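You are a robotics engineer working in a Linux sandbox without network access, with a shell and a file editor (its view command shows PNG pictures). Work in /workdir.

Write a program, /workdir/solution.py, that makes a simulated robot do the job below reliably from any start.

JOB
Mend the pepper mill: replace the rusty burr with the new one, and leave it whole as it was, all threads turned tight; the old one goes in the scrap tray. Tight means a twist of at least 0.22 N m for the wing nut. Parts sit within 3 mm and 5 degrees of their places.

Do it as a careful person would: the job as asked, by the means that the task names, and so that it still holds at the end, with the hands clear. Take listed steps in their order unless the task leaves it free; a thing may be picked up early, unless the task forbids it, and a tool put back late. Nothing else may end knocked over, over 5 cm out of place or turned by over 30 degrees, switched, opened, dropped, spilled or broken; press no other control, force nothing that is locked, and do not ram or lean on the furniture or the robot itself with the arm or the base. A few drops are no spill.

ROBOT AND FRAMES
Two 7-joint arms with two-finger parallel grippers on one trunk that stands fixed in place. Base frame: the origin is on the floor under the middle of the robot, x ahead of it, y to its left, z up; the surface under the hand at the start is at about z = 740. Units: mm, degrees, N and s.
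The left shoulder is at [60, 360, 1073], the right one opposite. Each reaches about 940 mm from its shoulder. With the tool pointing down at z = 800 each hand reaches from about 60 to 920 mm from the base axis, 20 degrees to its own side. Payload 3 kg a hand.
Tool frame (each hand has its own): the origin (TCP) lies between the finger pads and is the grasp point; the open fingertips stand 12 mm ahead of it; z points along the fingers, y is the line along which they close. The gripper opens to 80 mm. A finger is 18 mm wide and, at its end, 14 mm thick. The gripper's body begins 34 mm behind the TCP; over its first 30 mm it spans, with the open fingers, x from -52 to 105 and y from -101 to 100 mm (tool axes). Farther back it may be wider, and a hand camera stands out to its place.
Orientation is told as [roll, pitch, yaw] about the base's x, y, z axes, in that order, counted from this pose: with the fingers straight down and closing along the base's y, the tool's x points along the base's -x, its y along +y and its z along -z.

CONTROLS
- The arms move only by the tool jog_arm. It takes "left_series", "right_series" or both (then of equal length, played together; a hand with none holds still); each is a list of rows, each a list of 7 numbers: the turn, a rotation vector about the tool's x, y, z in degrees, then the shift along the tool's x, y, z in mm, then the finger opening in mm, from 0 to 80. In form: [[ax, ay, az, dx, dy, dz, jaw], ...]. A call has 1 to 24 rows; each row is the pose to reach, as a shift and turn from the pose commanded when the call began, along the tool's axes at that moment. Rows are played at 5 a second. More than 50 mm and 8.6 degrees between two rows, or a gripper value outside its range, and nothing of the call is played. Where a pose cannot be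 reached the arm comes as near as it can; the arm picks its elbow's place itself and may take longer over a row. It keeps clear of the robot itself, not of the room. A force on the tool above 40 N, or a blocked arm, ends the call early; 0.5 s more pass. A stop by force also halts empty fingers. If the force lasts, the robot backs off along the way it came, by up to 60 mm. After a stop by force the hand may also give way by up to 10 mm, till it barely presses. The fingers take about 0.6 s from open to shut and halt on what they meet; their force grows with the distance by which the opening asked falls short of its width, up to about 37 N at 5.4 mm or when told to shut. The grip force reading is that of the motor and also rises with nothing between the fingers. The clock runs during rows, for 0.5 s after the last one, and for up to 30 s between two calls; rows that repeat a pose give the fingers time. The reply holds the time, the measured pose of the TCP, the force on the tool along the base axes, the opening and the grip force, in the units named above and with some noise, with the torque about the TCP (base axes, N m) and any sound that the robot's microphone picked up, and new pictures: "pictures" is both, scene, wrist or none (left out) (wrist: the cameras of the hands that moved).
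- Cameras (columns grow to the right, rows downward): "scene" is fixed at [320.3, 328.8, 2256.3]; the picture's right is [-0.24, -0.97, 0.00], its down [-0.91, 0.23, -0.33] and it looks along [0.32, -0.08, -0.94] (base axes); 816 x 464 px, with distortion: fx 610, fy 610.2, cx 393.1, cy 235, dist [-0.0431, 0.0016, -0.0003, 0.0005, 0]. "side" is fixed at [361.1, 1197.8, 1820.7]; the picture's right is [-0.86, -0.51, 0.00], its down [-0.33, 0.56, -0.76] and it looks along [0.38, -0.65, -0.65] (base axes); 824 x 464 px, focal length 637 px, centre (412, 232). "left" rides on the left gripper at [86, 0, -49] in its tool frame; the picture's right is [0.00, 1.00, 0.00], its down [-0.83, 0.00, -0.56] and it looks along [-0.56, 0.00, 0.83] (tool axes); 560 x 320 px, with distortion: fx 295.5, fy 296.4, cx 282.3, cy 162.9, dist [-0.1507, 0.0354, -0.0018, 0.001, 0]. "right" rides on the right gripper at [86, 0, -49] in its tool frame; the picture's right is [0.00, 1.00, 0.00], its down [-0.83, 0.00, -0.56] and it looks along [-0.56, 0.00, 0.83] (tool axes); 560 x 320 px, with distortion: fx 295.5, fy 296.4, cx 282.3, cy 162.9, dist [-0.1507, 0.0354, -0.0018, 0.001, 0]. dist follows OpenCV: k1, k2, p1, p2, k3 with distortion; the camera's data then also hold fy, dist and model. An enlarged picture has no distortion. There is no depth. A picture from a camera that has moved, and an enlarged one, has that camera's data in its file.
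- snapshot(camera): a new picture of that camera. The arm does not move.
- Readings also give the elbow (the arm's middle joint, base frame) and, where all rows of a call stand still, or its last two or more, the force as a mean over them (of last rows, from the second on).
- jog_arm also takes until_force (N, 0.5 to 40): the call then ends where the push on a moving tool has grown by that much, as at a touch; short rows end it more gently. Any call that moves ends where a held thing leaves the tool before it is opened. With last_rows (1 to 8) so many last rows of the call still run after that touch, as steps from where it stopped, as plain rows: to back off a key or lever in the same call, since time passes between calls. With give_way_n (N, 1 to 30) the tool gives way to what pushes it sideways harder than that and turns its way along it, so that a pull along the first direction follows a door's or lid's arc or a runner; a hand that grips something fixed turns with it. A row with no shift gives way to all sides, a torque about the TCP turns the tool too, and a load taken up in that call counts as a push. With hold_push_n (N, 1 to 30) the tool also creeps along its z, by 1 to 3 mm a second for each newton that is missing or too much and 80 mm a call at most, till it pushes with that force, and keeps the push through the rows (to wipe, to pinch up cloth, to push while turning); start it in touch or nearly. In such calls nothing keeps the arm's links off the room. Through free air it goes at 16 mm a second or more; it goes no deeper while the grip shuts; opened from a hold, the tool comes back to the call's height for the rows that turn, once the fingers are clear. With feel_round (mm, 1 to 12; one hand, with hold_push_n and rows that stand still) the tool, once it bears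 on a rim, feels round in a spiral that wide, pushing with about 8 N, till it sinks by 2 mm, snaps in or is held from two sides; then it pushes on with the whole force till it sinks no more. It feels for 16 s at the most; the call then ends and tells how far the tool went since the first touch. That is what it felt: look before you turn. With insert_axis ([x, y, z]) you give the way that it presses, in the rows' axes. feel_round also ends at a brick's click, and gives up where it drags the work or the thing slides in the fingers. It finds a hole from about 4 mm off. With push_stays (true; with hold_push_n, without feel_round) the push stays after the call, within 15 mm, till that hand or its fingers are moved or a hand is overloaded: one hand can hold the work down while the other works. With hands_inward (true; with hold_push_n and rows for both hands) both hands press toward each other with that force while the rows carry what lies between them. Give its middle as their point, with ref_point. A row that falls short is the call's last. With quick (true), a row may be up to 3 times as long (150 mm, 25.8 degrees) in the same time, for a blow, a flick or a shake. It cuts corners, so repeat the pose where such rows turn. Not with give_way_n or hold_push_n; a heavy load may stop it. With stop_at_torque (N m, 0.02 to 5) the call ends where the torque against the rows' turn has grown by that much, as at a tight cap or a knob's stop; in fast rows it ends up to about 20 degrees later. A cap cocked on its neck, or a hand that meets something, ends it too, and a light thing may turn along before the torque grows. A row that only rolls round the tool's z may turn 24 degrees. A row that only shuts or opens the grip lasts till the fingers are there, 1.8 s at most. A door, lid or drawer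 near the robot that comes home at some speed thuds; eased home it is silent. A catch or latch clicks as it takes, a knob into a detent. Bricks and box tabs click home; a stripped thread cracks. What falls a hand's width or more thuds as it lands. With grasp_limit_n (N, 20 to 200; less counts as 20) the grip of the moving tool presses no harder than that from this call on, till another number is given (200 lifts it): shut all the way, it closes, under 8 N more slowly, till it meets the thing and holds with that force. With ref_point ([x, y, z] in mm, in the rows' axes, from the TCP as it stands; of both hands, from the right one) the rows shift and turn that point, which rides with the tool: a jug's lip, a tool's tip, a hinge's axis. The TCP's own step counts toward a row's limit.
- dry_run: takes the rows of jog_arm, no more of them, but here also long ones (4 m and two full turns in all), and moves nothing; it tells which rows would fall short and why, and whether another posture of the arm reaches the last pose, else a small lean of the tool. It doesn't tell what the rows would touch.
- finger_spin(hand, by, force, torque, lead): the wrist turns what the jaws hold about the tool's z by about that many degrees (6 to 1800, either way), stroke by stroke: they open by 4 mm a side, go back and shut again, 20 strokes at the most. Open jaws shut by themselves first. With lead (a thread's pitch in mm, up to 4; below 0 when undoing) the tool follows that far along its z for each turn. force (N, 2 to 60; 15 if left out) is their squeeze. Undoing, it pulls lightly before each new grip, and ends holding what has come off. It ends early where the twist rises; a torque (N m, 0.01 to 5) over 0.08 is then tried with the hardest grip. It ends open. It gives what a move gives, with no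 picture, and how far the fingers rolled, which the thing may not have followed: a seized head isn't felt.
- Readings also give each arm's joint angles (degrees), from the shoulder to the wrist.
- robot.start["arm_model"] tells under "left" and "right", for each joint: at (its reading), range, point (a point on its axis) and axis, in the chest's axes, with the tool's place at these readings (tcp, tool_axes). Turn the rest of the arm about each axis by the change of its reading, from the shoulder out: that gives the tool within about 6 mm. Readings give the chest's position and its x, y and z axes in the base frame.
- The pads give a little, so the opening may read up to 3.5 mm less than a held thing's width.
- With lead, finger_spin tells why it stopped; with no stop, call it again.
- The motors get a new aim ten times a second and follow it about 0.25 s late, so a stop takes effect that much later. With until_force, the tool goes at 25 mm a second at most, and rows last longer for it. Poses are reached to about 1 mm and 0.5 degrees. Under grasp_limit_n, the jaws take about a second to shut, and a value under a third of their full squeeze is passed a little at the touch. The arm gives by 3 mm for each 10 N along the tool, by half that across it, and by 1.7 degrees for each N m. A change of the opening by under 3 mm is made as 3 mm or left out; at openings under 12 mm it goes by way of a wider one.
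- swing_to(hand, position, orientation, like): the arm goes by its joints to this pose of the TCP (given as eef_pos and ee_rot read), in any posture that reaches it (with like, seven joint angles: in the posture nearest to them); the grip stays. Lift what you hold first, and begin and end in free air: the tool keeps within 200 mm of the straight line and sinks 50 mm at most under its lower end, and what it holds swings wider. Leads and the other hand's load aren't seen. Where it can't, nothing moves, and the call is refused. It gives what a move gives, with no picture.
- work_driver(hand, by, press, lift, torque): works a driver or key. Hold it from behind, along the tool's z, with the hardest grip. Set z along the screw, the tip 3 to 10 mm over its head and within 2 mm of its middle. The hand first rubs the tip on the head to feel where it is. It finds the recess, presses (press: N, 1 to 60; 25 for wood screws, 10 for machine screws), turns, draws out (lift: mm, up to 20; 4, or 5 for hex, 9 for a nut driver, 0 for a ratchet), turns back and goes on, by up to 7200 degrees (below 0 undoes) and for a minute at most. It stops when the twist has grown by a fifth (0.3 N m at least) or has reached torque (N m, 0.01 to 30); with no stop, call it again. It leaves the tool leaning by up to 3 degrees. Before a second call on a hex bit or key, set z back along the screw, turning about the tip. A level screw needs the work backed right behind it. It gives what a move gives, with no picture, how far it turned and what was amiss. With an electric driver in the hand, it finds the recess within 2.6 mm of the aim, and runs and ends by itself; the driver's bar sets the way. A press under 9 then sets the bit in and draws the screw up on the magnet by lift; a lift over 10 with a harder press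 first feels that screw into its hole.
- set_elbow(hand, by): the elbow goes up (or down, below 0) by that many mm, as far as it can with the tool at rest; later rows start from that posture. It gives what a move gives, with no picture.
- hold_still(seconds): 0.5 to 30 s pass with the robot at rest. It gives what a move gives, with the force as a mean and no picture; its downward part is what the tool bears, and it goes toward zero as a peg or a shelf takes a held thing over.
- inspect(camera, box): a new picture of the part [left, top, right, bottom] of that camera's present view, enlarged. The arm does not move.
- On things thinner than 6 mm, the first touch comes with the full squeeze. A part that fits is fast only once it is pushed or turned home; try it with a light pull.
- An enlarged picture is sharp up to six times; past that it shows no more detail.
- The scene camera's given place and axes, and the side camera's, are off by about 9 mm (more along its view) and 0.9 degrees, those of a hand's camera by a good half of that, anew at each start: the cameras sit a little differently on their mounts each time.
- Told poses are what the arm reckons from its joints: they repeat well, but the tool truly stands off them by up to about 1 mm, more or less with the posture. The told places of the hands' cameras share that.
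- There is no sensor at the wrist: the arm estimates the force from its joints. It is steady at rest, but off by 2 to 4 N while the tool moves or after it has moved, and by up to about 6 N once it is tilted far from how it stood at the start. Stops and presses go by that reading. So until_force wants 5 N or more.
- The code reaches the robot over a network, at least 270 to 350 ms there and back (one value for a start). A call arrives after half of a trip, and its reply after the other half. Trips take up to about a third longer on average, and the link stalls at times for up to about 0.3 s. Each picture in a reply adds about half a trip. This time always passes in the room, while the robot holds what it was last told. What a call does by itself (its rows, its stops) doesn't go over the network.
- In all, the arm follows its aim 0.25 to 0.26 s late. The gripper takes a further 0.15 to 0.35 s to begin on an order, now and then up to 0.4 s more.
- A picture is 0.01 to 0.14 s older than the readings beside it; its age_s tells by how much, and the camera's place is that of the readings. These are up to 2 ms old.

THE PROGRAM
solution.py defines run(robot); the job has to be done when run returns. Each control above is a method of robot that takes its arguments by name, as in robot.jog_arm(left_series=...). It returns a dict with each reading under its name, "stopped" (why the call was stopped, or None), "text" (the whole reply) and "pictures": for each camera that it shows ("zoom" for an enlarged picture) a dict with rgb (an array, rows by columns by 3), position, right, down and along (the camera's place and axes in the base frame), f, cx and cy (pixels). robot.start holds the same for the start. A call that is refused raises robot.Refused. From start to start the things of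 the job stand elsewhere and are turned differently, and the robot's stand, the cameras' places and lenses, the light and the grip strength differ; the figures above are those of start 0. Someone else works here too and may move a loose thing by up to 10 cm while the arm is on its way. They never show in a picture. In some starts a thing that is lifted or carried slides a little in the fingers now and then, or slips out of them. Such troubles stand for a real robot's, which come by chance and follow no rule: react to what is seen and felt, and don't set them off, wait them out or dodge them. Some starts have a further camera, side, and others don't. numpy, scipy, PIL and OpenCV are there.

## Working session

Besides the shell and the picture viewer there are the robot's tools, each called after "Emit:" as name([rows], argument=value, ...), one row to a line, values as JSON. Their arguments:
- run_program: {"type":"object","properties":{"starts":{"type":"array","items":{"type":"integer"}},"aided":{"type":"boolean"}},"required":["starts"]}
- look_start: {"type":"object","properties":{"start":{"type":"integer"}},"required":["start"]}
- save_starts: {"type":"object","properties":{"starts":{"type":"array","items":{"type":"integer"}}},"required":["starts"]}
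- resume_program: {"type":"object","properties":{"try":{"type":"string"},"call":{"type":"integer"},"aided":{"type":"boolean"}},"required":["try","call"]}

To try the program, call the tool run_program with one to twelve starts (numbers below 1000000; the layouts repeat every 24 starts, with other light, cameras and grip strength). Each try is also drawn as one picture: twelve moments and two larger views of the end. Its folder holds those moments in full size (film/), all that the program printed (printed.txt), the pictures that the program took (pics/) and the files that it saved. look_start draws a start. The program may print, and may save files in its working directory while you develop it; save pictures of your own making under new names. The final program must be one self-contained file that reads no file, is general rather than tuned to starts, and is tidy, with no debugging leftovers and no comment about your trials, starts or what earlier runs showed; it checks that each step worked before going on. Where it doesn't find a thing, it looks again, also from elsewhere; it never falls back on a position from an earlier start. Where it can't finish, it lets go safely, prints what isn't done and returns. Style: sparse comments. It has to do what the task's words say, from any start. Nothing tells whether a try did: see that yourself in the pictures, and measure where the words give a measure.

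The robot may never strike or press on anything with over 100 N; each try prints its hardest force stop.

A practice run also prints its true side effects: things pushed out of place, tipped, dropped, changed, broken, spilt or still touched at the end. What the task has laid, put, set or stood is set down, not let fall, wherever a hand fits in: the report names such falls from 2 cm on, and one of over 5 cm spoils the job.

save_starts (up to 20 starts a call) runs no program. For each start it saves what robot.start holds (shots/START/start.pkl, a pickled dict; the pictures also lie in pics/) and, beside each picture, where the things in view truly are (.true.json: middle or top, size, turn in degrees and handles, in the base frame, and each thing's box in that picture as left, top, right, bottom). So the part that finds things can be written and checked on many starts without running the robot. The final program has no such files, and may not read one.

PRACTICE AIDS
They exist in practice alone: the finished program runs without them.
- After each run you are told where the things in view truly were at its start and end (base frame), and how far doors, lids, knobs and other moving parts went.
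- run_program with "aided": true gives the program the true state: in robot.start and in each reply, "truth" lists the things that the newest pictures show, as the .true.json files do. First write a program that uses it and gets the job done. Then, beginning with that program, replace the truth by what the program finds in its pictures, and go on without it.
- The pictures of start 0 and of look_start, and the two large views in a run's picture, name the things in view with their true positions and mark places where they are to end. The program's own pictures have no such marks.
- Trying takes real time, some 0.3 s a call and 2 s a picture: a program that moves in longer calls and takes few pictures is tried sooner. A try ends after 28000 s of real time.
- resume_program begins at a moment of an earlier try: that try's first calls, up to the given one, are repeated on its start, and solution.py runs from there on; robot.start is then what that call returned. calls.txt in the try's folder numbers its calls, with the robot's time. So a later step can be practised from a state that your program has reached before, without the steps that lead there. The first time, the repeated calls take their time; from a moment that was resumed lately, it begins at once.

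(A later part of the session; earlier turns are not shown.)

```bash
cd /workdir && cat dev/src/40_job.py
```

```text
# ---------------------------------------------------------------- the job

LEAD = 1.25 / 360
NUT_GAPS = (11, 24)
RUBBING, FIRM, HARD_UP = 0.55, 1.1, 2.1  # N m; a nut may rub on the bridge long before it is home
IN_HAND = (1, 0.3, 4, 1.5, 4, 2)
RINGS = [r * unit(a + 20 * r) for r, n in ((0, 1), (1.3, 6), (2.7, 10), (4.2, 14)) for a in np.arange(n) * 360 / n]
TWISTS = (0, 10, 20, 30, 40, 50, 5, 15, 25, 35, 45, 55)
HEX_PLAY = 7.0
ROUND_ABOUT = ((108, 0, 185), (18, 0, 185), (-72, 0, 185), (-152, 25, 200))


class OutOfReach(Trouble):
    """A loose part cannot be seen or gripped."""


def diameters(x, z, width):
    return [((x, 0, z), unit(angle), width) for angle in range(0, 180, 10)]


class Part:
    """`grips` are the usual tool poses in the part's frame, the best first, and `turn` is the handiest yaw for them.
    `pinches` are further holds, as (middle, direction, width). `period` is the part's symmetry, `rise` frees it
    from the mill, `beside` is where it is best parked, counted from the mill, and `stance` is its tilt there."""

    def __init__(self, name, solids, grips, pinches, opening, width, turn, period, rise, beside, stance=0):
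        self.name, self.solids, self.grips, self.pinches = name, solids, grips, pinches
        self.opening, self.width, self.turn, self.period = opening, width, turn, period
        self.rise, self.beside, self.stance = rise, beside, stance
        self.centre = np.average([solid.points.mean(axis=0) for solid in solids], 0, [solid.volume for solid in solids])
        self.home = self.pose = self.hold = self.arm = None
        self.lost = self.done = self.confirmed = False

    @property
    def now(self):
        return self.pose if self.arm is None else self.arm.pose @ self.hold

    @property
    def spot(self):
        return apply(self.pose, self.centre)

    @property
    def mounted(self):
        return not self.lost and apart(self.now[:3, 3], self.home[:3, 3]) < 12 and tilt_of(self.now) < 25

    def sloping(self, least, most):
        """The pinches that slope by an angle between the two, as the part lies."""
        low, high = np.sin(np.radians([least, most]))
        return [pinch for pinch in self.pinches if low <= abs(self.pose[2, :3] @ pinch[1]) < high]


def make_parts():
    x, y, z = np.eye(3)
    crank = Part("crank", CRANK, [tool_at((0, 0, 13.5), yaw) for yaw in (180, 0)],
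                 diameters(0, 8, 23.5) + diameters(74, 22, 25) + [((38, 0, 2.5), y, 13.6), ((38, 0, 2.5), z, 5)],
                 opening=45, width=23.7, turn=-170, period=360, rise=30, beside=(-100, 450))
    slanting = [((0, -2 * side, 9), (0, 0.5 * side, 0.866), 19) for side in (-1, 1)]
    nuts = [Part("wing nut", NUT, [tool_at((0, 0, 13.3), 0)],
                 [((0, 0, 14.5), x, 36.5), ((0, 0, 6), y, 16.5), *slanting],
                 opening=44, width=16.0, turn=10, period=180, rise=20, beside=(-160, aside)) for aside in (350, 270)]
    bar = [((along, 0, 5), *way) for along in (-45, -25, 25, 45) for way in ((y, 23.6), (z, 10))]
    bridge = Part("bridge", BRIDGE, [tool_at((0, 0, 25), 0)], diameters(0, 18, 23.7) + bar,
                  opening=45, width=23.7, turn=-80, period=180, rise=66, beside=(-170, 130))
    rim = frame((0, -42, 63.8), roll=20) @ tool_at((-1, -4.5, -6), 0, -45)
    hopper = Part("hopper", HOPPER, [rim], diameters(0, 12, 56),
                  opening=24, width=7.0, turn=-90, period=15, rise=132, beside=(-20, 185))
    shank = [pinch for height in (55, 75, 100) for pinch in diameters(0, height, 11.8)]
    rusty = Part("rusty burr", burr_solids("rust"), [backed(tool_at((0, 0, 63), 0, -60), 3)], shank,
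                 opening=36, width=11.6, turn=-10, period=5, rise=30, beside=(-170, -300), stance=97)
    leaning = [tool_at((0, 0, 104), 0, -25), tool_at((0, 0, 97), 0, -45), backed(tool_at((0, 0, 73), 0, -50), 5.5)]
    burr = Part("new burr", burr_solids("steel"), leaning, shank,
                opening=40, width=11.8, turn=10, period=5, rise=45, beside=(-170, 0), stance=97)
    return crank, *nuts, bridge, hopper, rusty, burr


class Job:
    def __init__(self, robot):
        self.robot = robot
        self.left, self.right = Arm(robot, "left"), Arm(robot, "right")
        self.parts = make_parts()
        self.crank, *self.nuts, self.bridge, self.hopper, self.rusty, self.burr = self.parts
        self.covers = self.parts[:5]
        self.mill = self.tray = self.block = self.spare_block = None
        self.table, self.strokes, self.to_do, self.failed_grips = TABLE, 0, [], []
        self.chance = np.random.default_rng(0)

    def things(self, *without):
        things = [(solids, pose) for solids, pose in ((BASE, self.mill), (TRAY_WALLS, self.tray), (BLOCK, self.block),
                                                      (BLOCK, self.spare_block)) if solids not in without]
        things += [(part.solids, part.now) for part in self.parts if part not in without and not part.lost]
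        return [(solids, pose) for solids, pose in things if pose is not None]

    def owner(self, part):
        return self.right if part is self.rusty else self.left

    def withdraw(self, arm):
        rest = tool_at(arm.shoulder + (320, 140 * arm.sign, 25), 0)
        if not arm.near(rest, 20, 20):
            arm.go(rest, height=ALOFT + 60)

    def make_room(self, arm):
        self.withdraw(self.right if arm is self.left else self.left)

    def view_of(self, arm, point, turn, pitch, distance):
        """A picture of a point, the hand turned from the arm's bearing."""
        self.make_room(arm)
        for more in range(0, 200, 20):
            pose = arm.aimed_at(point, arm.bearing(point) + turn * arm.sign, pitch, distance + more)
            if pose[2, 3] > TABLE + 240 or clearance(apply(pose, hand_points(arm.jaw)), self.things()) > 28:
                break
        with suppress(Blocked):
            arm.go(pose, height=ALOFT)
        return arm.look()

    # ------------------------------------------------------------ finding

    def overviews(self):
        """Pictures of the whole table, first from the fixed cameras and then from the hands."""
        for camera in ("scene", "side"):
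            if camera in self.robot.start["pictures"]:
                self.withdraw(self.right)
                self.withdraw(self.left)
                yield View(self.robot.snapshot(camera=camera)["pictures"][camera], np.eye(4))
        for arm, bearing in product((self.left, self.right), (-30, -5, 20)):
            spot = (arm.shoulder + 720 * unit(bearing * arm.sign)) * (1, 1, 0) + TABLE * UP
            yield self.view_of(arm, spot, 0, 10, 450)

    def survey(self):
        seen = []
        for view in self.overviews():
            seen.append(view)
            found = sightings(view, TOP)
            if found and found[0][0] > 0.4 and self.measure_mill(found[0][1]):
                break
        else:
            raise Trouble("the mill is not to be seen")
        self.adjust_right_camera()
        self.tray = self.seek(self.right, TRAY, seen, self.tray_in, "scrap tray")
        self.block = self.seek(self.left, BLOCK, seen, self.block_in, "new burr")
        self.burr.pose = raised(self.block, 5)

    def measure_mill(self, rough):
        """Fit the mill and the hand camera's mounting to views from all round."""
        arm = self.left
        view = self.view_of(arm, apply(rough, 145 * UP), 18, 0, 280)
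        found = sightings(view, TOP)
        if not found or found[0][0] < 0.35:
            return False
        arm.tint = view.tint
        pose, _ = fit(TOP, found[0][1], [view], (10, 10, 0, 0, 0, 8), reach=14)
        stands = ((18, -35, 250), *ROUND_ABOUT, (-72, -30, 240))
        views = [view] + [self.view_of(arm, apply(pose, 145 * UP), *stand) for stand in stands]
        pose, share = calibrate(TOP, pose, views, (10, 10, 10, 0, 0, 5))
        note("mill", pose, share)  #DEV
        if share < 0.45:
            return False
        arm.fix, self.table = inverse(view.told) @ view.pose, pose[2, 3]
        self.mill = frame(pose[:3, 3], nearest(yaw_of(pose), arm.bearing(pose[:3, 3]) - 90, 180))
        places = ((0, 171), (-60, 142), (60, 142), (0, 132), (0, 68), (0, 53), (0, 53))
        for part, (x, z) in zip(self.parts, places):
            part.home = self.mill @ frame((x, 0, z))
            part.pose = None if part is self.burr else part.home
        for part in (self.crank, *self.nuts):
            pose, _ = self.pointing(part, views[2:6])
            part.home = part.pose = frame(part.home[:3, 3], yaw_of(pose))
            note("first " + part.name, pose, _)  #DEV
        return True

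    def pointing(self, part, views):
        """Fit the crank or a wing nut at its place, whichever way it points."""
        marks = CRANK[2:3] if part is self.crank else NUT
        masks = [colour_mask(view, marks) for view in views]
        turns = [part.home @ frame(yaw=yaw) for yaw in range(0, part.period, 5)]
        best = max(turns, key=lambda turn: sum(overlap(view, marks, turn, *mask) for view, mask in zip(views, masks)))
        return fit(part.solids, best, views, (0.5, 0.5, 3, 1, 3, 5), reach=4, others=self.things(part))

    def adjust_right_camera(self):
        arm, stands = self.right, ((70, -10, 300), (0, -25, 240), (-70, -10, 300))
        views = [self.view_of(arm, apply(self.mill, 130 * UP), *stand) for stand in stands]
        _, share = calibrate(TOP, self.mill, views, (0,) * 6)
        note("right camera", inverse(views[0].told) @ views[0].pose, share)  #DEV
        if share > 0.35:
            arm.fix, arm.tint = inverse(views[0].told) @ views[0].pose, views[0].tint

    def seek(self, arm, solids, seen, confirm, name):
        """Take a closer look at whatever may be a thing, till it is confirmed."""
        for view in chain(seen, self.overviews()):
            tried = []
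            for score, pose in sightings(view, solids, self.things()):
                place = pose[:3, 3]
                fresh = all(apart(place, old) > 40 for old in tried)
                if score > 0.3 and fresh and 400 < apart(place, arm.shoulder) < 930:
                    tried.append(place)
                    pose = confirm(self.view_of(arm, place, 0, 0, 340))
                    if pose is not None:
                        return pose
        raise Trouble(f"the {name} is not to be seen")

    def tray_in(self, view):
        known = self.things(TRAY_WALLS)
        for score, pose in sightings(view, TRAY, known)[:2]:
            pose, share = fit(TRAY, pose, [view], (8, 8, 0, 0, 0, 8), reach=12, others=known)
            note("tray", pose, share, score)  #DEV
            if score > 0.5 and share > 0.35:
                return pose
        return None

    def block_in(self, view):
        """The block in which the new burr stands."""
        known = self.things(self.burr, BLOCK)
        for score, pose in sightings(view, BLOCK, known)[:3]:
            pose, share = fit(STOCK, pose, [view], (8, 8, 0, 0, 0, 10), reach=10, others=known)
            ring = view.project(apply(pose, [13 * unit(a) + 21 * UP for a in range(0, 360, 30)]))
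            wood = likeness(view.sample(ring[None]), view.table)["wood"].mean()
            note("block", pose, share, score, wood)  #DEV
            if score > 0.3 and share > 0.45:
                if wood < 0.4:
                    return pose
                self.spare_block = pose
        return None

    def in_block(self, part):
        return part is self.burr and apart(part.pose[:3, 3], self.block[:3, 3]) < 5 and tilt_of(part.pose) < 10

    def sighted(self, part, view):
        """Bring a resting part's pose up to date from a picture, if it is about where it was."""
        if self.in_block(part):
            pose, share = fit(STOCK, self.block, [view], (3, 3, 0, 0, 0, 4), reach=5, others=self.things(part, BLOCK))
            note("sighted block", pose, share)  #DEV
            if share > 0.45:
                self.block, part.pose = pose, pose @ inverse(self.block) @ part.pose
            return share > 0.45
        slack = (3, 3, 0, 0, 0, 4 * (part.period >= 180)) if tilt_of(part.pose) < 1 else (1.5, 1.5, 0.5, 2, 2, 3)
        pose, share = fit(part.solids, part.pose, [view], slack, 4, frame(part.spot), self.things(part))
        note("sighted " + part.name, pose, share, part.pose)  #DEV
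        if share > 0.35:
            part.pose = pose
        return share > 0.35

    def search(self, part):
        """Find a part that is not where it was, however it lies."""
        last = part.spot * (1, 1, 0) + self.table * UP
        arm, known, tried = self.arm_for(last), self.things(part), []
        stocked, part.lost = self.in_block(part), True
        if not stocked and apart(last, part.home[:3, 3]) < 60 and self.examine(part, apply(part.home, part.centre)):
            return
        around = (self.view_of(arm, last, *stand, 430) for stand in ((0, 15), (-80, 5), (70, 5), (-170, 20)))
        for view in chain(around, self.overviews()):
            block = self.block_in(view) if stocked else None
            if block is not None:
                self.block, part.pose, part.lost = block, raised(block, 5), False
                return
            spots = sorted(patches(view, part.solids, known), key=lambda entry: apart(entry[1], last) / 250 - entry[0])
            for spot in [spot for _, spot in spots if all(apart(spot, old) > 35 for old in tried)][:2]:
                tried.append(spot)
                if len(tried) < 16 and self.examine(part, spot):
                    return
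        raise OutOfReach(f"the {part.name} is not to be found")

    def arm_for(self, spot):
        return self.left if spot[1] > -50 else self.right

    def examine(self, part, spot):
        """Look at a spot from three sides, and take down the part's pose if it is there."""
        known, length = self.things(part), length_of(part.solids)
        distance = np.clip(4 * length, 190, 340)
        hints = [raised(part.home, by) @ frame(yaw=yaw) for by in (0, 7, 14) for yaw in range(0, part.period, 10)]
        for _ in range(3):
            views = [self.view_of(self.arm_for(spot), spot, *stand, distance) for stand in ((70, 0), (0, 15), (-80, 0))]
            pose, cover, share = locate(part.solids, views, known, spot, hints * (apart(spot, part.home[:3, 3]) < 60))
            note("examine " + part.name, pose, cover, share, spot, tilt_of(pose), lowest(part.solids, pose))  #DEV
            aim, spot = spot, apply(pose, middle_of(part.solids))
            central = np.linalg.norm(spot - aim) < 0.3 * length + 20
            sunk = cover > 0.25 and self.in_hopper(part, pose)
            if central or sunk or cover < 0.15 or not in_front(spot):
                break
        buried = clearance(apply(pose, [part.centre]), [(BASE[:3], self.mill)]) < 0
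        plain = cover > 0.15 and share > 0.25 and cover + share > 0.64
        if buried or not (central and plain or sunk):
            return False
        if lowest(part.solids, pose) < self.table + 3:
            pose = frame(pose[:3, 3], yaw_of(pose)) if tilt_of(pose) < 10 else pose
< truncated lines 285-602 >
... way, it is left for later."""
        if part.mounted:
            part.done = False
            try:
                self.park(part)
            except OutOfReach:
                note("LEFT FOR LATER " + part.name)  #DEV
                if part.mounted:
                    raise

    def empty_hopper(self):
        """Tip the hopper out low over bare table. Returns its tipped pose."""
        def pour(part):
            self.lift(part)
            pivot = frame((*(place @ grip)[:2, 3], self.table + 90), heading(place[:3, 1]) - 90)
            tips = [pivot @ frame(pitch=angle) @ frame(-grip[:3, 3]) @ grip for angle in (0, 50, 100, 125)]
            self.carry(part, tips[0] @ part.hold, 0)
            part.arm.move(tips[-1], via=tips[1:-1], rest=3)
            note("POURED", part.arm.pose)  #DEV
            part.arm.move(tips[0], via=tips[-2:0:-1])
            self.set_down(part, part.pose)
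            return True

        grip = self.hopper.grips[0]
        place = self.free_place(self.left, self.hopper, (-60, 320), (-120, -115, -125), grip, frame(pitch=100))
        self.handle(self.hopper, pour, self.on_table)
        return place

    def fetch_strays(self):
        for part in self.covers:
            if not self.on_table(part):
                with suppress(OutOfReach):
                    self.search(part)
                if part in self.nuts and (part.lost or self.in_hopper(part, part.pose)):
                    part.pose, part.lost = self.empty_hopper(), True
            if not self.on_table(part):
                self.park(part)

    def clear_base(self):
        """Fetch whatever has fallen onto the mill or into the hopper. The burr comes out first if it bars the way."""
        try:
            self.fetch_strays()
        except OutOfReach:
            self.scrap()
            self.take_off(self.burr)
            self.fetch_strays()

    def gauge(self, burr, home):
        """Touch the mill's plate with the burr's pin, to learn how far the burr has slid down in the fingers."""
        goal = frame((-12, 0, 15)) @ home @ inverse(burr.hold)
        burr.arm.go(raised(goal, burr.rise - 12))
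        slide = burr.arm.lower(raised(goal, -12)) - 12
        note("gauge", slide)  #DEV
        burr.hold = burr.hold @ frame(-slide * UP)
        burr.arm.shift(6 * UP)

    def insert(self, part, home):
        """Lower the held part into place, trying round about wherever it bears too early."""
        arm, slack = part.arm, 10.5 if part in self.nuts else 3.5
        tries = [(offset, 0) for offset in RINGS]
        if part is self.crank:
            sense = 1 if arm.yaw < arm.bearing(arm.at) - 45 else -1
            tries = list(zip(RINGS[:1] * 5 + RINGS[:7] * 2 + RINGS, cycle(sense * twist for twist in TWISTS)))
        if part is self.burr:
            self.gauge(part, home)
        centre, level, count = home, np.inf, 0
        while count < len(tries):
            offset, twist = tries[count]
            aim = frame(offset) @ centre
            goal = aim @ frame(yaw=twist) @ inverse(part.hold)
            if level < np.inf:
                arm.shift(4 * UP)
            arm.settle(raised(goal, min(level + 4.5, part.rise)))
            height = arm.lower(raised(goal, -4)) - 4
            if slack < height < level - 4:
                self.check_hold(part)
                height = part.now[2, 3] - home[2, 3]
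            note("insert " + part.name, height, offset, twist)  #DEV
            if height < slack:
                return True
            if height < level - 1.2:
                centre, level, count = aim, height, 0
            count += 1
        return False

    def point_crank(self):
        """Turn the seated crank to where it pointed before, with the hexagon in the middle of its play."""
        crank = self.crank
        for _ in range(3):
            error = yaw_of(inverse(crank.home) @ crank.now)
            note("crank off by", error)  #DEV
            if abs(error) < 1:
                break
            crank.arm.shift(0.2 * UP, -error, spin=5)
            self.check_hold(crank)
        for turn in (-HEX_PLAY, 2 * HEX_PLAY, -HEX_PLAY):
            crank.arm.shift(0.1 * UP, turn, spin=5)

    def mount(self, part):
        arm = part.arm
        self.lift(part)
        for _ in range(3):
            home, _, room = self.best_grip(arm, part, part.home, [inverse(part.hold)])
            if part in self.nuts:
                home, room = frame(home[:3, 3], arm.bearing(home[:3, 3]) + 100), 0
            note("mount " + part.name, home, room)  #DEV
            if room < -3:
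                break
            self.carry(part, home, part.rise + 3)
            if not self.check_hold(part):
                break
        if room < -3 or not self.insert(part, home):
            arm.shift(part.rise * UP, pace=8)
            self.set_down(part, self.usual_place(part))
            return False
        fast = part not in self.nuts or self.screw(part)
        if part is self.crank:
            self.point_crank()
        self.release(part)
        return self.seated(part, home) and fast

    def seated(self, part, home):
        """See whether a part that has just been let go sits in its place."""
        views = []
        for stands in (ROUND_ABOUT[2:0:-1], ROUND_ABOUT[::3]):
            views += [self.view_of(self.left, apply(self.mill, 145 * UP), *stand) for stand in stands]
            if part in (self.crank, *self.nuts):
                pose, share = self.pointing(part, views)
            else:
                pose, share = fit(part.solids, home, views, (1, 1, 3, 2, 2, 3), reach=5, others=self.things(part))
            note("seated " + part.name, pose, share, inverse(home) @ pose)  #DEV
            askew = part is self.crank and abs(yaw_of(inverse(home) @ pose)) > 4
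            placed = apart(pose[:3, 3], home[:3, 3]) < 3 and -7 < pose[2, 3] - home[2, 3] < 3
            if share > 0.35 and placed and tilt_of(pose) < 5 and not askew:
                part.pose = frame(home[:3, 3], yaw_of(pose))
                return True
        if share > 0.5:
            part.pose = pose
        else:
            self.search(part)
        return False

    def put_on(self, part):
        if not part.done:
            self.handle(part, self.mount)
            part.done = True

    # ------------------------------------------------------------ threads

    def wind_back(self, nut, turn, rise=0.0):
        """Let go of the nut and turn the hand by itself."""
        self.left.holding = False
        self.left.play([[0, 0, 0, 0, 0, -rise, self.left.jaw], [0, 0, 0, 0, 0, -rise, nut.opening]]
                       + [[0, 0, -turn * k / 8, 0, 0, -rise, nut.opening] for k in range(1, 9)])

    def stroke(self, turn, after=(), **options):
        """Grip the nut and turn it along its thread."""
        arm = self.left
        rows = [[0, 0, -turn * k / 8, 0, 0, -LEAD * turn * k / 8, 0] for k in range(9)]
        stopped = arm.play(rows + [np.add(rows[-1], (0, 0, 0, 0, 0, -rise, 0)) for rise in after], **options)
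        if not NUT_GAPS[0] < arm.gap < NUT_GAPS[1]:
            raise Slipped("the wing nut is not in the fingers")
        return stopped

    def unscrew(self, nut):
        arm = self.left
        turn = np.clip(arm.bearing(arm.at) + 100 - arm.yaw, 0, 188)
        for stroke in range(24):
            level = arm.at[2] + LEAD * turn
            self.stroke(turn, after=(4.5, 4.5))
            note("undo", stroke, arm.at[2] - level, arm.at, arm.gap)  #DEV
            if arm.at[2] - level > 2.1:
                arm.holding, self.strokes = True, max(self.strokes, stroke)
                return
            turn = 180
            sink = 0.6 * (stroke < 4)
            self.wind_back(nut, -turn, -4.5 - sink)
            nut.hold = frame(-sink * UP) @ nut.hold
        raise Trouble("the wing nut does not come off")

    def screw(self, nut):
        """Run a nut that lies on its stud down the thread, and tell whether it has come tight."""
        arm = self.left
        arm.set_jaw(nut.opening)
        arm.settle(tool_at(nut.home[:3, 3] + 23 * UP, arm.yaw))
        arm.set_jaw(0)
        arm.shift(-UP)
        for _ in range(self.strokes - 2):
            stopped = self.stroke(-180, stop_at_torque=0.7)
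            note("do", _, arm.at, arm.angles(arm.pose), arm.gap, arm.read("wrist_torque"), stopped)  #DEV
            if stopped:
                break
            self.wind_back(nut, 180)
        return self.tighten(nut)

    def grip_afresh(self, nut, turn):
        """Turn the hand back and take the nut again. Returns the twist that is read with the fingers open."""
        arm = self.left
        self.wind_back(nut, turn)
        arm.shift(0 * UP, rest=4)
        idle = arm.twist
        note("TW grip", idle)  #DEV
        if not arm.clasp(*NUT_GAPS):
            raise Slipped("the wing nut is not in the fingers")
        return idle

    def tighten(self, nut):
        """Turn the nut on, slowly and then in steps, till it comes up hard or its wings force the fingers."""
        arm, rubbing = self.left, False
        end = arm.bearing(arm.at) - 80
        for _ in range(8):
            idle, peak = self.grip_afresh(nut, 180 * (arm.yaw < end + 10)), 0.0
            while not rubbing and arm.yaw > end + 5:
                turn = max(end - arm.yaw, -92)
                rubbing = arm.shift(LEAD * turn * UP, turn, spin=4, stop_at_torque=RUBBING)
            for _ in range(int((arm.yaw - end) // 4)):
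                gap = arm.gap
                arm.shift(-4 * LEAD * UP, -4, rest=2)
                note("TW", arm.twist - idle, arm.gap, arm.yaw, peek(self, arm), arm.read("contact_force"))  #DEV
                peak = max(peak, arm.twist - idle)
                prised, skidded = arm.gap > np.clip(gap + 1, 22.5, 25), arm.twist - idle < peak - 0.7
                if peak > (FIRM if prised or skidded else HARD_UP):
                    note("TW end", arm.read("grip_force"))  #DEV
                    return True
        return False

    # ------------------------------------------------------------ steps

    def in_tray(self, part):
        points = apply(inverse(self.tray) @ part.pose, corners_of(part.solids))
        return np.all(np.abs(points).max(axis=0) < (92, 62, 48))

    def lay_in_tray(self, part):
        arm = self.right
        self.lift(part)
        if arm.angles(arm.pose)[1] < -20:
            arm.go(tool_at((self.tray[0, 3] - 50, self.tray[1, 3], self.table + 235), 0, -20), height=self.table + 235)
        for _ in range(4):
            along = nearest(yaw_of(self.tray), 170, 180)
            goal = tool_at(self.tray[:3, 3] - 3 * unit(along) + 23 * UP, along, 33)
            arm.go(frame(60 * unit(along)) @ raised(goal, 170), height=self.table + 190)
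            tray, share = fit(TRAY, self.tray, [arm.look()], (6, 6, 0, 0, 0, 5), 10, others=self.things(TRAY_WALLS))
            note("tray again", tray, share)  #DEV
            if share > 0.4:
                break
            arm.go(arm.drawn_in(frame(110 * unit(along - 90)) @ raised(arm.pose, 90)))
            tray = self.tray_in(arm.look())
            self.tray = self.tray if tray is None else tray
        else:
            raise Trouble("the scrap tray is not to be found")
        goal, self.tray = tray @ inverse(self.tray) @ goal, tray
        arm.go(raised(goal, 60))
        arm.go(raised(goal, 30))
        arm.lower(raised(goal, -12))
        note("tray touch", arm.at[2] - goal[2, 3])  #DEV
        self.release(part)
        if not self.sighted(part, arm.look()):
            self.search(part)
        return self.in_tray(part)

    def scrap(self):
        """Lay the rusty burr in the tray. Should it fall in, it is laid down anew if a hand can get at it."""
        if not self.rusty.done:
            try:
                self.handle(self.rusty, self.lay_in_tray)
            except OutOfReach:
                if self.rusty.lost or not self.in_tray(self.rusty):
                    raise
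            self.rusty.done = True

    def steps(self):
        near, far = self.nuts
        return [("take off the crank", self.take_off, self.crank),
                ("take off the first wing nut", self.take_off, near),
                ("take off the second wing nut", self.take_off, far),
                ("take off the bridge", self.take_off, self.bridge),
                ("take off the hopper", self.take_off, self.hopper),
                ("clear the base", self.clear_base),
                ("lay the rusty burr in the tray", self.scrap),
                ("put in the new burr", self.put_on, self.burr),
                ("put on the hopper", self.put_on, self.hopper),
                ("put on the bridge", self.put_on, self.bridge),
                ("screw on the first wing nut", self.put_on, far),
                ("screw on the second wing nut", self.put_on, near),
                ("put on the crank", self.put_on, self.crank)]

    def mend(self):
        """Work through the steps. A part that has fallen into the mill is got out by taking the mill apart again."""
        self.to_do = [("find the mill, the tray and the new burr", self.survey)] + self.steps()
        self.to_do = self.to_do[resume(self):]  #DEV
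        spare_rounds = 2
        while self.to_do:
            checkpoint(self, 14 - len(self.to_do), self.to_do[0][0])  #DEV
            _, action, *parts = self.to_do[0]
            try:
                action(*parts)
                self.to_do.pop(0)
            except OutOfReach:
                note("OUT OF REACH", traceback.format_exc().splitlines()[-1])  #DEV
                in_mill = any(not self.on_table(part) and apart(part.spot, self.mill[:3, 3]) < 200 for part in parts)
                if not (in_mill and spare_rounds):
                    raise
                self.to_do, spare_rounds = self.steps(), spare_rounds - 1

    def finish(self):
        """Put down whatever is still held and take the hands away."""
        for part in self.parts:
            if part.arm is not None:
                with suppress(Trouble, self.robot.Refused):
                    if not part.mounted:
                        self.set_down(part, self.usual_place(part))
            if part.arm is not None:
                with suppress(Trouble, self.robot.Refused):
                    part.arm.lower(raised(part.arm.pose, self.table - part.arm.at[2]))
                    self.release(part)
        for arm in (self.left, self.right):
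            with suppress(Trouble, self.robot.Refused):
                self.withdraw(arm)


def run(robot):
    robot = Logged(robot)  #DEV
    job = Job(robot)
    robot.job = job  #DEV
    try:
        job.mend()
        print("The mill is mended.")
    except Exception as trouble:
        print(f"Stopped: {trouble}. Not done: {'; '.join(step[0] for step in job.to_do)}.")
        note("GAVE UP", traceback.format_exc())  #DEV
    job.finish()
    robot.snapshot(camera="scene")  #DEV
```

```bash
cd /workdir && sed -n 283,604p dev/src/40_job.py; cat dev/inject_slide.py
```

```text
        if lowest(part.solids, pose) < self.table + 3:
            pose = frame(pose[:3, 3], yaw_of(pose)) if tilt_of(pose) < 10 else pose
            pose = raised(pose, self.table - lowest(part.solids, pose))
        part.pose, part.lost = pose, False
        return True

    def on_table(self, part):
        return not part.lost and lowest(part.solids, part.pose) < self.table + 6

    def in_hopper(self, part, pose):
        return part in self.nuts and clearance(apply(pose, [part.centre]), [(HOPPER, self.hopper.now)]) < 0

    # ------------------------------------------------------------ gripping

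    def grounded(self, tool, opening):
        """The tool pose, raised as far as the table demands."""
        return raised(tool, max(self.table + sag(tool, opening) - tool[2, 3], 0))

    def room(self, arm, part, tool, opening):
        """The hand's least distance from other things on its way down to a grip; negative where it cannot get there."""
        too_low = tool[2, 3] - sag(tool, opening) < self.table - 1
        if too_low or not (arm.reaches(tool) and arm.reaches(raised(tool, 25))):
            return -np.inf
        way = (tool, *[raised(backed(tool), by) for by in (0, 25, 70)])
        known = self.things(part)
        room = min(clearance(np.concatenate([apply(pose, hand_points(opening)) for pose in way]), known),
                   arm.forearm_clearance(tool, known), arm.forearm_clearance(backed(tool), known))
        failed = any(hand is arm and np.abs((tool - old)[:3] * (60, 60, 60, 1)).max() < 12
                     for hand, old in self.failed_grips)
        return min(room, -0.5) if failed else room

    def best_grip(self, arm, part, pose, grips):
        """Of the part's like poses and the grips, the handiest pair that leaves the hand room, with that room."""
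        def awkward(tool):
            turn = arm.angles(tool)[2] - arm.bearing(tool[:3, 3])
            return abs(nearest(turn - part.turn * arm.sign, 0)) + 600 * abs(tool[2, 1])

        enough, best = 12 if part.stance else 1, (pose, grips[0], -np.inf)
        for grip in grips:
            tools = [pose @ frame(yaw=turn) @ grip for turn in range(0, 360, part.period)]
            for tool in sorted(filter(points_down, tools), key=awkward):
                room = self.room(arm, part, tool, part.opening)
                if room > best[2] + 0.5 or room >= enough:
                    best = tool @ inverse(grip), grip, room
                if room >= enough:
                    return best
        return best

    def grasp(self, part, arm, grip, widths, opening):
        """Shut the fingers on a part after a last look at it, and tell whether they hold it."""
        self.make_room(arm)
        before, tool, confirmed, part.confirmed = part.pose, part.pose @ grip, part.confirmed, False
        with suppress(Blocked):
            arm.go(arm.drawn_in(raised(backed(tool), 25)), opening, ALOFT)
            if not self.sighted(part, arm.look()) and not confirmed:
                self.search(part)
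                part.confirmed = np.linalg.norm(part.spot - apply(before, part.centre)) < 3
                return False
            if np.linalg.norm((part.pose @ grip - tool)[:3, 3]) > 4 or abs(yaw_of(part.pose @ inverse(before))) > 5:
                return False
            tool = self.grounded(part.pose @ grip, opening)
            arm.go(backed(tool))
            if arm.lower(tool, force=9) < -2.5 * tool[2, 2] + 0.5:
                arm.settle(tool)
                if arm.clasp(*widths):
                    part.arm, part.hold = arm, inverse(tool) @ part.pose
                    note("clasp " + part.name, arm.gap, arm.pose, tool)  #DEV
                    return True
        note("missed " + part.name, arm.gap, arm.pose, tool)  #DEV
        self.failed_grips.append((arm, tool))
        arm.set_jaw(opening)
        arm.back_off()
        self.search(part)
        return False

    def usual_plan(self, part):
        """The usual grip as (arm, grip, width, how the part is to lie), if there is room for it."""
        arm, threaded = self.owner(part), part in self.nuts and part.mounted
        grips = [raised(grip, 2.7 * threaded) for grip in part.grips]
        part.pose, grip, room = self.best_grip(arm, part, part.pose, grips)
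        note("grip " + part.name, part.pose, room)  #DEV
        return (arm, grip, part.width, frame(pitch=part.stance)) if threaded or room > -1 else None

    def take(self, part):
        """Get a part into its usual grip."""
        if part.lost:
            self.search(part)
        for attempt in range(12):
            plan = self.usual_plan(part)
            if plan is None or attempt in (5, 9) and not part.mounted:
                self.set_free(part)
            elif tilt_of(part.pose) > 25 and not part.stance:
                self.rearrange(part, part.beside, *plan)
            elif self.grasp(part, *plan[:2], (part.width - 2.5, part.width + 2.5), part.opening):
                return
        raise OutOfReach(f"the {part.name} cannot be gripped")

    def skew_pinches(self, part):
        """Pinches from all sides, which turn the part as the fingers shut."""
        points, pinches = filling(part.solids), []
        for middle, angle in product({tuple(part.centre), *[pinch[0] for pinch in part.pinches]}, range(0, 180, 20)):
            across, along = unit(angle) @ part.pose[:3, :3], unit(angle + 90) @ part.pose[:3, :3]
            between = (points[np.abs((points - middle) @ along) < 9] - middle) @ across
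            if len(between) and np.ptp(between) < 62:
                pinches.append((middle + across * (between.min() + between.max()) / 2, across, np.ptp(between)))
        return pinches

    def pinch_plans(self, part, pinches):
        """Ways to pinch a part and lay it down nearer to its stance, as (cost, grip, width, how it is to lie)."""
        pitches = np.arange(-60, 61, 4)
        leans = np.array([tool_at((0, 0, 0), 0, pitch) for pitch in pitches])
        ups, sags = leans[:, 2, :3], np.array([sag(lean, 40) for lean in leans])
        corners, plans = corners_of(part.solids), []
        for (middle, direction, width), side in product(pinches, (-1, 1)):
            spot, across = apply(part.pose, middle), side * part.pose[:3, :3] @ direction
            for pitch, lean in zip(pitches, leans):
                attitude = frame(spot, heading(across) - 90, roll=np.degrees(np.arcsin(across[2]))) @ lean
                floor = self.table + 0.3 + sag(attitude, width + 14)
                for along, up in product((-8, -4, 0, 4, 8), (0, 6)):
                    tool = frame(along * unit(heading(across) - 90) + max(up, floor - spot[2]) * UP) @ attitude
                    x, _, z = apply(inverse(tool), spot)
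                    if min(9 - abs(x), 12 - z) < 2 or z < -6:
                        continue
                    hold = inverse(tool) @ part.pose
                    heights = -(apply(hold, corners) @ ups.T).min(axis=0)
                    tilts = np.degrees(np.arccos(np.clip(ups @ hold[:3, 2], -1, 1)))
                    weight = apply(hold, part.centre)
                    costs = (np.maximum(abs(tilts - part.stance), 8) + heights + ups @ weight + 0.1 * abs(pitches)
                             + 10 * np.maximum(sags - heights, 0))
                    cost = (costs.min() + 0.1 * abs(pitch) + 60 * abs(across[2]) - 1.5 * min(9 - abs(x), 12 - z, 6)
                            + 0.15 * np.linalg.norm(weight))
                    plans.append((cost, inverse(hold), width, leans[costs.argmin()] @ hold))
        return plans

    def free_pinch(self, part, pinches):
        itself = [(part.solids, part.pose)]
        options = [(cost + 25 * (arm is not self.owner(part)) + 4 * self.chance.random(), arm, *plan)
                   for cost, *plan in self.pinch_plans(part, pinches) for arm in (self.left, self.right)]
        for _, arm, grip, width, lie in sorted(options, key=lambda option: option[0]):
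            tool, opening = part.pose @ grip, width + 16
            if self.room(arm, part, tool, opening) > 1.5:
                way = [apply(backed(tool, by), hand_points(opening)) for by in (0, 15, 35)]
                if clearance(np.concatenate([*way, apply(tool, finger_points(width + 3))]), itself) > 1:
                    return arm, grip, width, lie
        return None

    def set_free(self, part):
        """Lay a part where its usual grip fits, or else clear away a loose part that bars the way to it."""
        for pinches in (part.sloping(0, 20.5), self.skew_pinches(part), part.sloping(20.5, 45)):
            plan = self.free_pinch(part, pinches)
            if plan:
                return self.rearrange(part, part.beside, *plan)
        far_off = max(self.covers, key=lambda other: apart(self.mill[:2, 3] + other.beside, part.spot)).beside
        for other in sorted(self.covers, key=lambda other: apart(other.spot, part.spot)):
            if other is not part and self.on_table(other) and apart(other.spot, part.spot) < 150:
                plan = self.usual_plan(other) or self.free_pinch(other, other.sloping(0, 20.5))
                if plan:
                    return self.rearrange(other, far_off, *plan)
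        raise OutOfReach(f"the {part.name} lies where no hand can take it")

    def rearrange(self, part, beside, arm, grip, width, lie):
        """Take a part by a grip and lay it in the open; it goes back where it lay if that fails."""
        note("rearrange " + part.name, part.pose, arm.side, part.pose @ grip, width, lie @ grip)  #DEV
        beside = beside if arm is self.owner(part) else (-170, -130)
        place = self.free_place(arm, part, beside, (-85, -25, 35, 95), grip, lie)
        if self.grasp(part, arm, grip, (2.5, width + 4), width + 16):
            arm.shift(25 * UP, pace=8)
            try:
                self.set_down(part, place)
            except Blocked:
                arm.shift(30 * UP, pace=8)
                self.set_down(part, part.pose)
            self.search(part)

    # ------------------------------------------------------------ carrying

    def check_hold(self, part):
        """See how the part sits in the fingers, and tell whether it has swung round in them."""
        arm, before = part.arm, part.now
        view, pivot = arm.look(), frame(arm.at, yaw_of(arm.pose))
        solids, slack = part.solids, IN_HAND
        if part is self.burr:
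            solids, slack = solids[1:2], (0.2, 0.2, 4, 0, 6 * (tilt_of(part.pose) > 20), 0)
        pose, share = fit(solids, before, [view], slack, 7, pivot)
        if share < 0.5:
            mask = colour_mask(view, part.solids, self.things(part), 0)
            swings = [arm.pose @ frame(slide * UP, pitch=pitch) @ part.hold
                      for pitch in range(-90, 91, 6) for slide in (0, 6)]
            for swing in sorted(swings, key=lambda swing: -overlap(view, part.solids, swing, *mask))[:3]:
                other, other_share = fit(solids, swing, [view], slack, 7, pivot)
                if other_share > max(share + 0.15, 0.5):
                    pose, share = other, other_share
        note("hold " + part.name, inverse(arm.pose) @ pose, share, inverse(pivot) @ pose, inverse(pivot) @ before)  #DEV
        if share > 0.35:
            part.hold = inverse(arm.pose) @ pose
        return tilt_of(inverse(before) @ part.now) > 8

    def lift(self, part):
        mounted = part.mounted
        if mounted and part in self.nuts:
            self.unscrew(part)
        part.arm.shift((part.rise if mounted else 25) * UP, pace=8)

    def carry(self, part, pose, above):
        """Bring the held part over a pose, no higher than the things on its way demand."""
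        def lifted(tool):
            bottom = apply(tool, bulk)[:, 2].min() - self.table
            for height in range(70, 206, 15):
                higher = arm.drawn_in(raised(tool, max(height - bottom, 0)))
                if min(clearance(apply(higher, bulk), known), arm.forearm_clearance(higher, known)) > 25:
                    break
            return higher

        arm, known, goal = part.arm, self.things(part), raised(pose @ inverse(part.hold), above)
        bulk = np.concatenate([hand_points(arm.gap), apply(part.hold, box_points(part.solids, 12.0))])
        if not arm.over(goal):
            way = [lifted(arm.between(arm.pose, goal, k / 15)) for k in range(16)]
            ridge = ConvexHull([*enumerate(tool[2, 3] for tool in way), (0, 0), (15, 0)]).vertices
            note("way " + part.name, *[way[k][:3, 3].round() for k in sorted(ridge)[:-2]])  #DEV
            arm.move(way[-1], via=[way[k] for k in sorted(ridge)[:-3]])
        arm.go(goal, height=ALOFT + 60)

    def release(self, part):
        arm, part.pose, part.arm = part.arm, part.now, None
        arm.set_jaw(min(max(part.opening, arm.gap + 14), 80))
        arm.back_off()

    def free_place(self, arm, part, beside, turns, grip, lie):
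        """A pose on bare table near a spot beside the mill, with room for the hand at one of the turns."""
        wish, known, corners = self.mill[:3, 3] + (*beside, 0), self.things(part), corners_of(part.solids)
        spots = [spot for spot in wish + lattice((-240, 240), (-240, 240), (0, 0), 20)
                 if all(480 < apart(spot, hand.shoulder) < 725 for hand in (arm, self.owner(part)))]
        for stand in ((0, 15, 430), (-60, 15, 480), (60, 15, 480)):
            view = self.view_of(arm, wish, *stand)
            bare = likeness(cv2.medianBlur(view.rgb, 5), view.table)["table"] > 0.4
            for spot, turn in product(sorted(spots, key=lambda spot: apart(spot, wish)), turns):
                pose = frame(yaw=arm.bearing(spot) + turn * arm.sign - arm.angles(lie @ grip)[2]) @ lie
                low, high = apply(pose, corners).min(axis=0), apply(pose, corners).max(axis=0)
                offset = spot - np.append((low + high)[:2] / 2, low[2])
                pose = frame(offset) @ pose
                ground = offset + lattice(*zip(low[:2] - 25, high[:2] + 25), (low[2], low[2]), 6)
                pixels, tool = view.project(ground), self.grounded(pose @ grip, part.opening)
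                if (view.shows(pixels).all() and bare[tuple(pixels.astype(int).T[::-1])].mean() > 0.97
                        and clearance(ground + 5 * UP, known) > 10 and self.room(arm, part, tool, part.opening) > 12):
                    note("place for " + part.name, pose)  #DEV
                    return pose
        raise Trouble(f"there is no room for the {part.name}")

    def usual_place(self, part):
        grip = part.grips[0] if part.arm is None else inverse(part.hold)
        if part is self.burr:
            socket = self.block[:3, 3] + 5 * UP
            return frame(socket, self.left.bearing(socket) - yaw_of(grip @ tool_at((0, 0, 0), 0)))
        turns = [part.turn + more for more in (0, 30, -30, 90)]
        return self.free_place(self.owner(part), part, part.beside, turns, grip, frame(pitch=part.stance))

    def set_down(self, part, pose):
        arm = part.arm
        goal = pose @ inverse(part.hold)
        self.carry(part, pose, 40)
        for _ in range(3):
            swung = self.check_hold(part)
            better = pose @ inverse(part.hold)
            if not swung or points_down(better) and self.room(arm, part, raised(better, 3), arm.gap) > 0:
                goal = better
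            if not swung:
                break
            goal = raised(goal, self.table - lowest(part.solids, goal @ part.hold))
            arm.go(raised(goal, 40))
        arm.go(raised(goal, 20))
        height = arm.lower(raised(goal, -8)) - 8
        note("set down " + part.name, height)  #DEV
        if height > 12:
            raise Blocked(f"something lies where the {part.name} was to go")
        self.release(part)
        if tilt_of(part.pose) < 10:
            part.pose = frame((*part.pose[:2, 3], pose[2, 3]), yaw_of(part.pose))

    def handle(self, part, deliver, settled=lambda part: False):
        """Take a part and deliver it, beginning anew wherever it slips away or does not get there."""
        for _ in range(8):
            try:
                if part.arm is None:
                    self.take(part)
                if deliver(part):
                    return
            except Slipped:
                arm, part.pose, part.arm = part.arm, part.now, None
                note("SLIPPED " + part.name, part.pose)  #DEV
                arm.set_jaw(part.opening)
                self.search(part)
                if settled(part):
                    return
            except Blocked:
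                note("BLOCKED " + part.name, traceback.format_exc().splitlines()[-1])  #DEV
                for arm in (self.left, self.right):
                    if arm.at[2] < self.table + 220:
                        with suppress(Slipped):
                            arm.shift(30 * UP, pace=8)
        raise Trouble(f"the {part.name} does not get to its place")

    def park(self, part):
        def lay_aside(part):
            self.lift(part)
            pose, room = None, 0
            if places:
                pose, _, room = self.best_grip(part.arm, part, places.pop(), [inverse(part.hold)])
            self.set_down(part, pose if room > 0 else self.usual_place(part))
            return True

        def settled(part):
            if not self.on_table(part):
                places[:] = [self.usual_place(part)]
            return self.on_table(part)

        places = [self.usual_place(part)]
        self.handle(part, lay_aside, settled)

    def take_off(self, part):
        """Park a part of the mill. If it falls where the other parts bar the way, it is left for later."""
        if part.mounted:
            part.done = False
# DEV: grip the new burr higher than the program believes, which is like a slide
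import time as _time
_slide = float(np.random.default_rng(int(_time.time() * 1000) % 2 ** 31).choice([0, 8, 13, 17, 22]))
_grasp = Job.grasp


def _slid(self, part, arm, grip, widths, opening):
    by = _slide * self.in_block(part)
    held = _grasp(self, part, arm, raised(grip, by), widths, opening)
    if held and by:
        note("INJECT slide", by)
        part.hold = part.hold @ frame(by * UP)
    return held


Job.grasp = _slid
```

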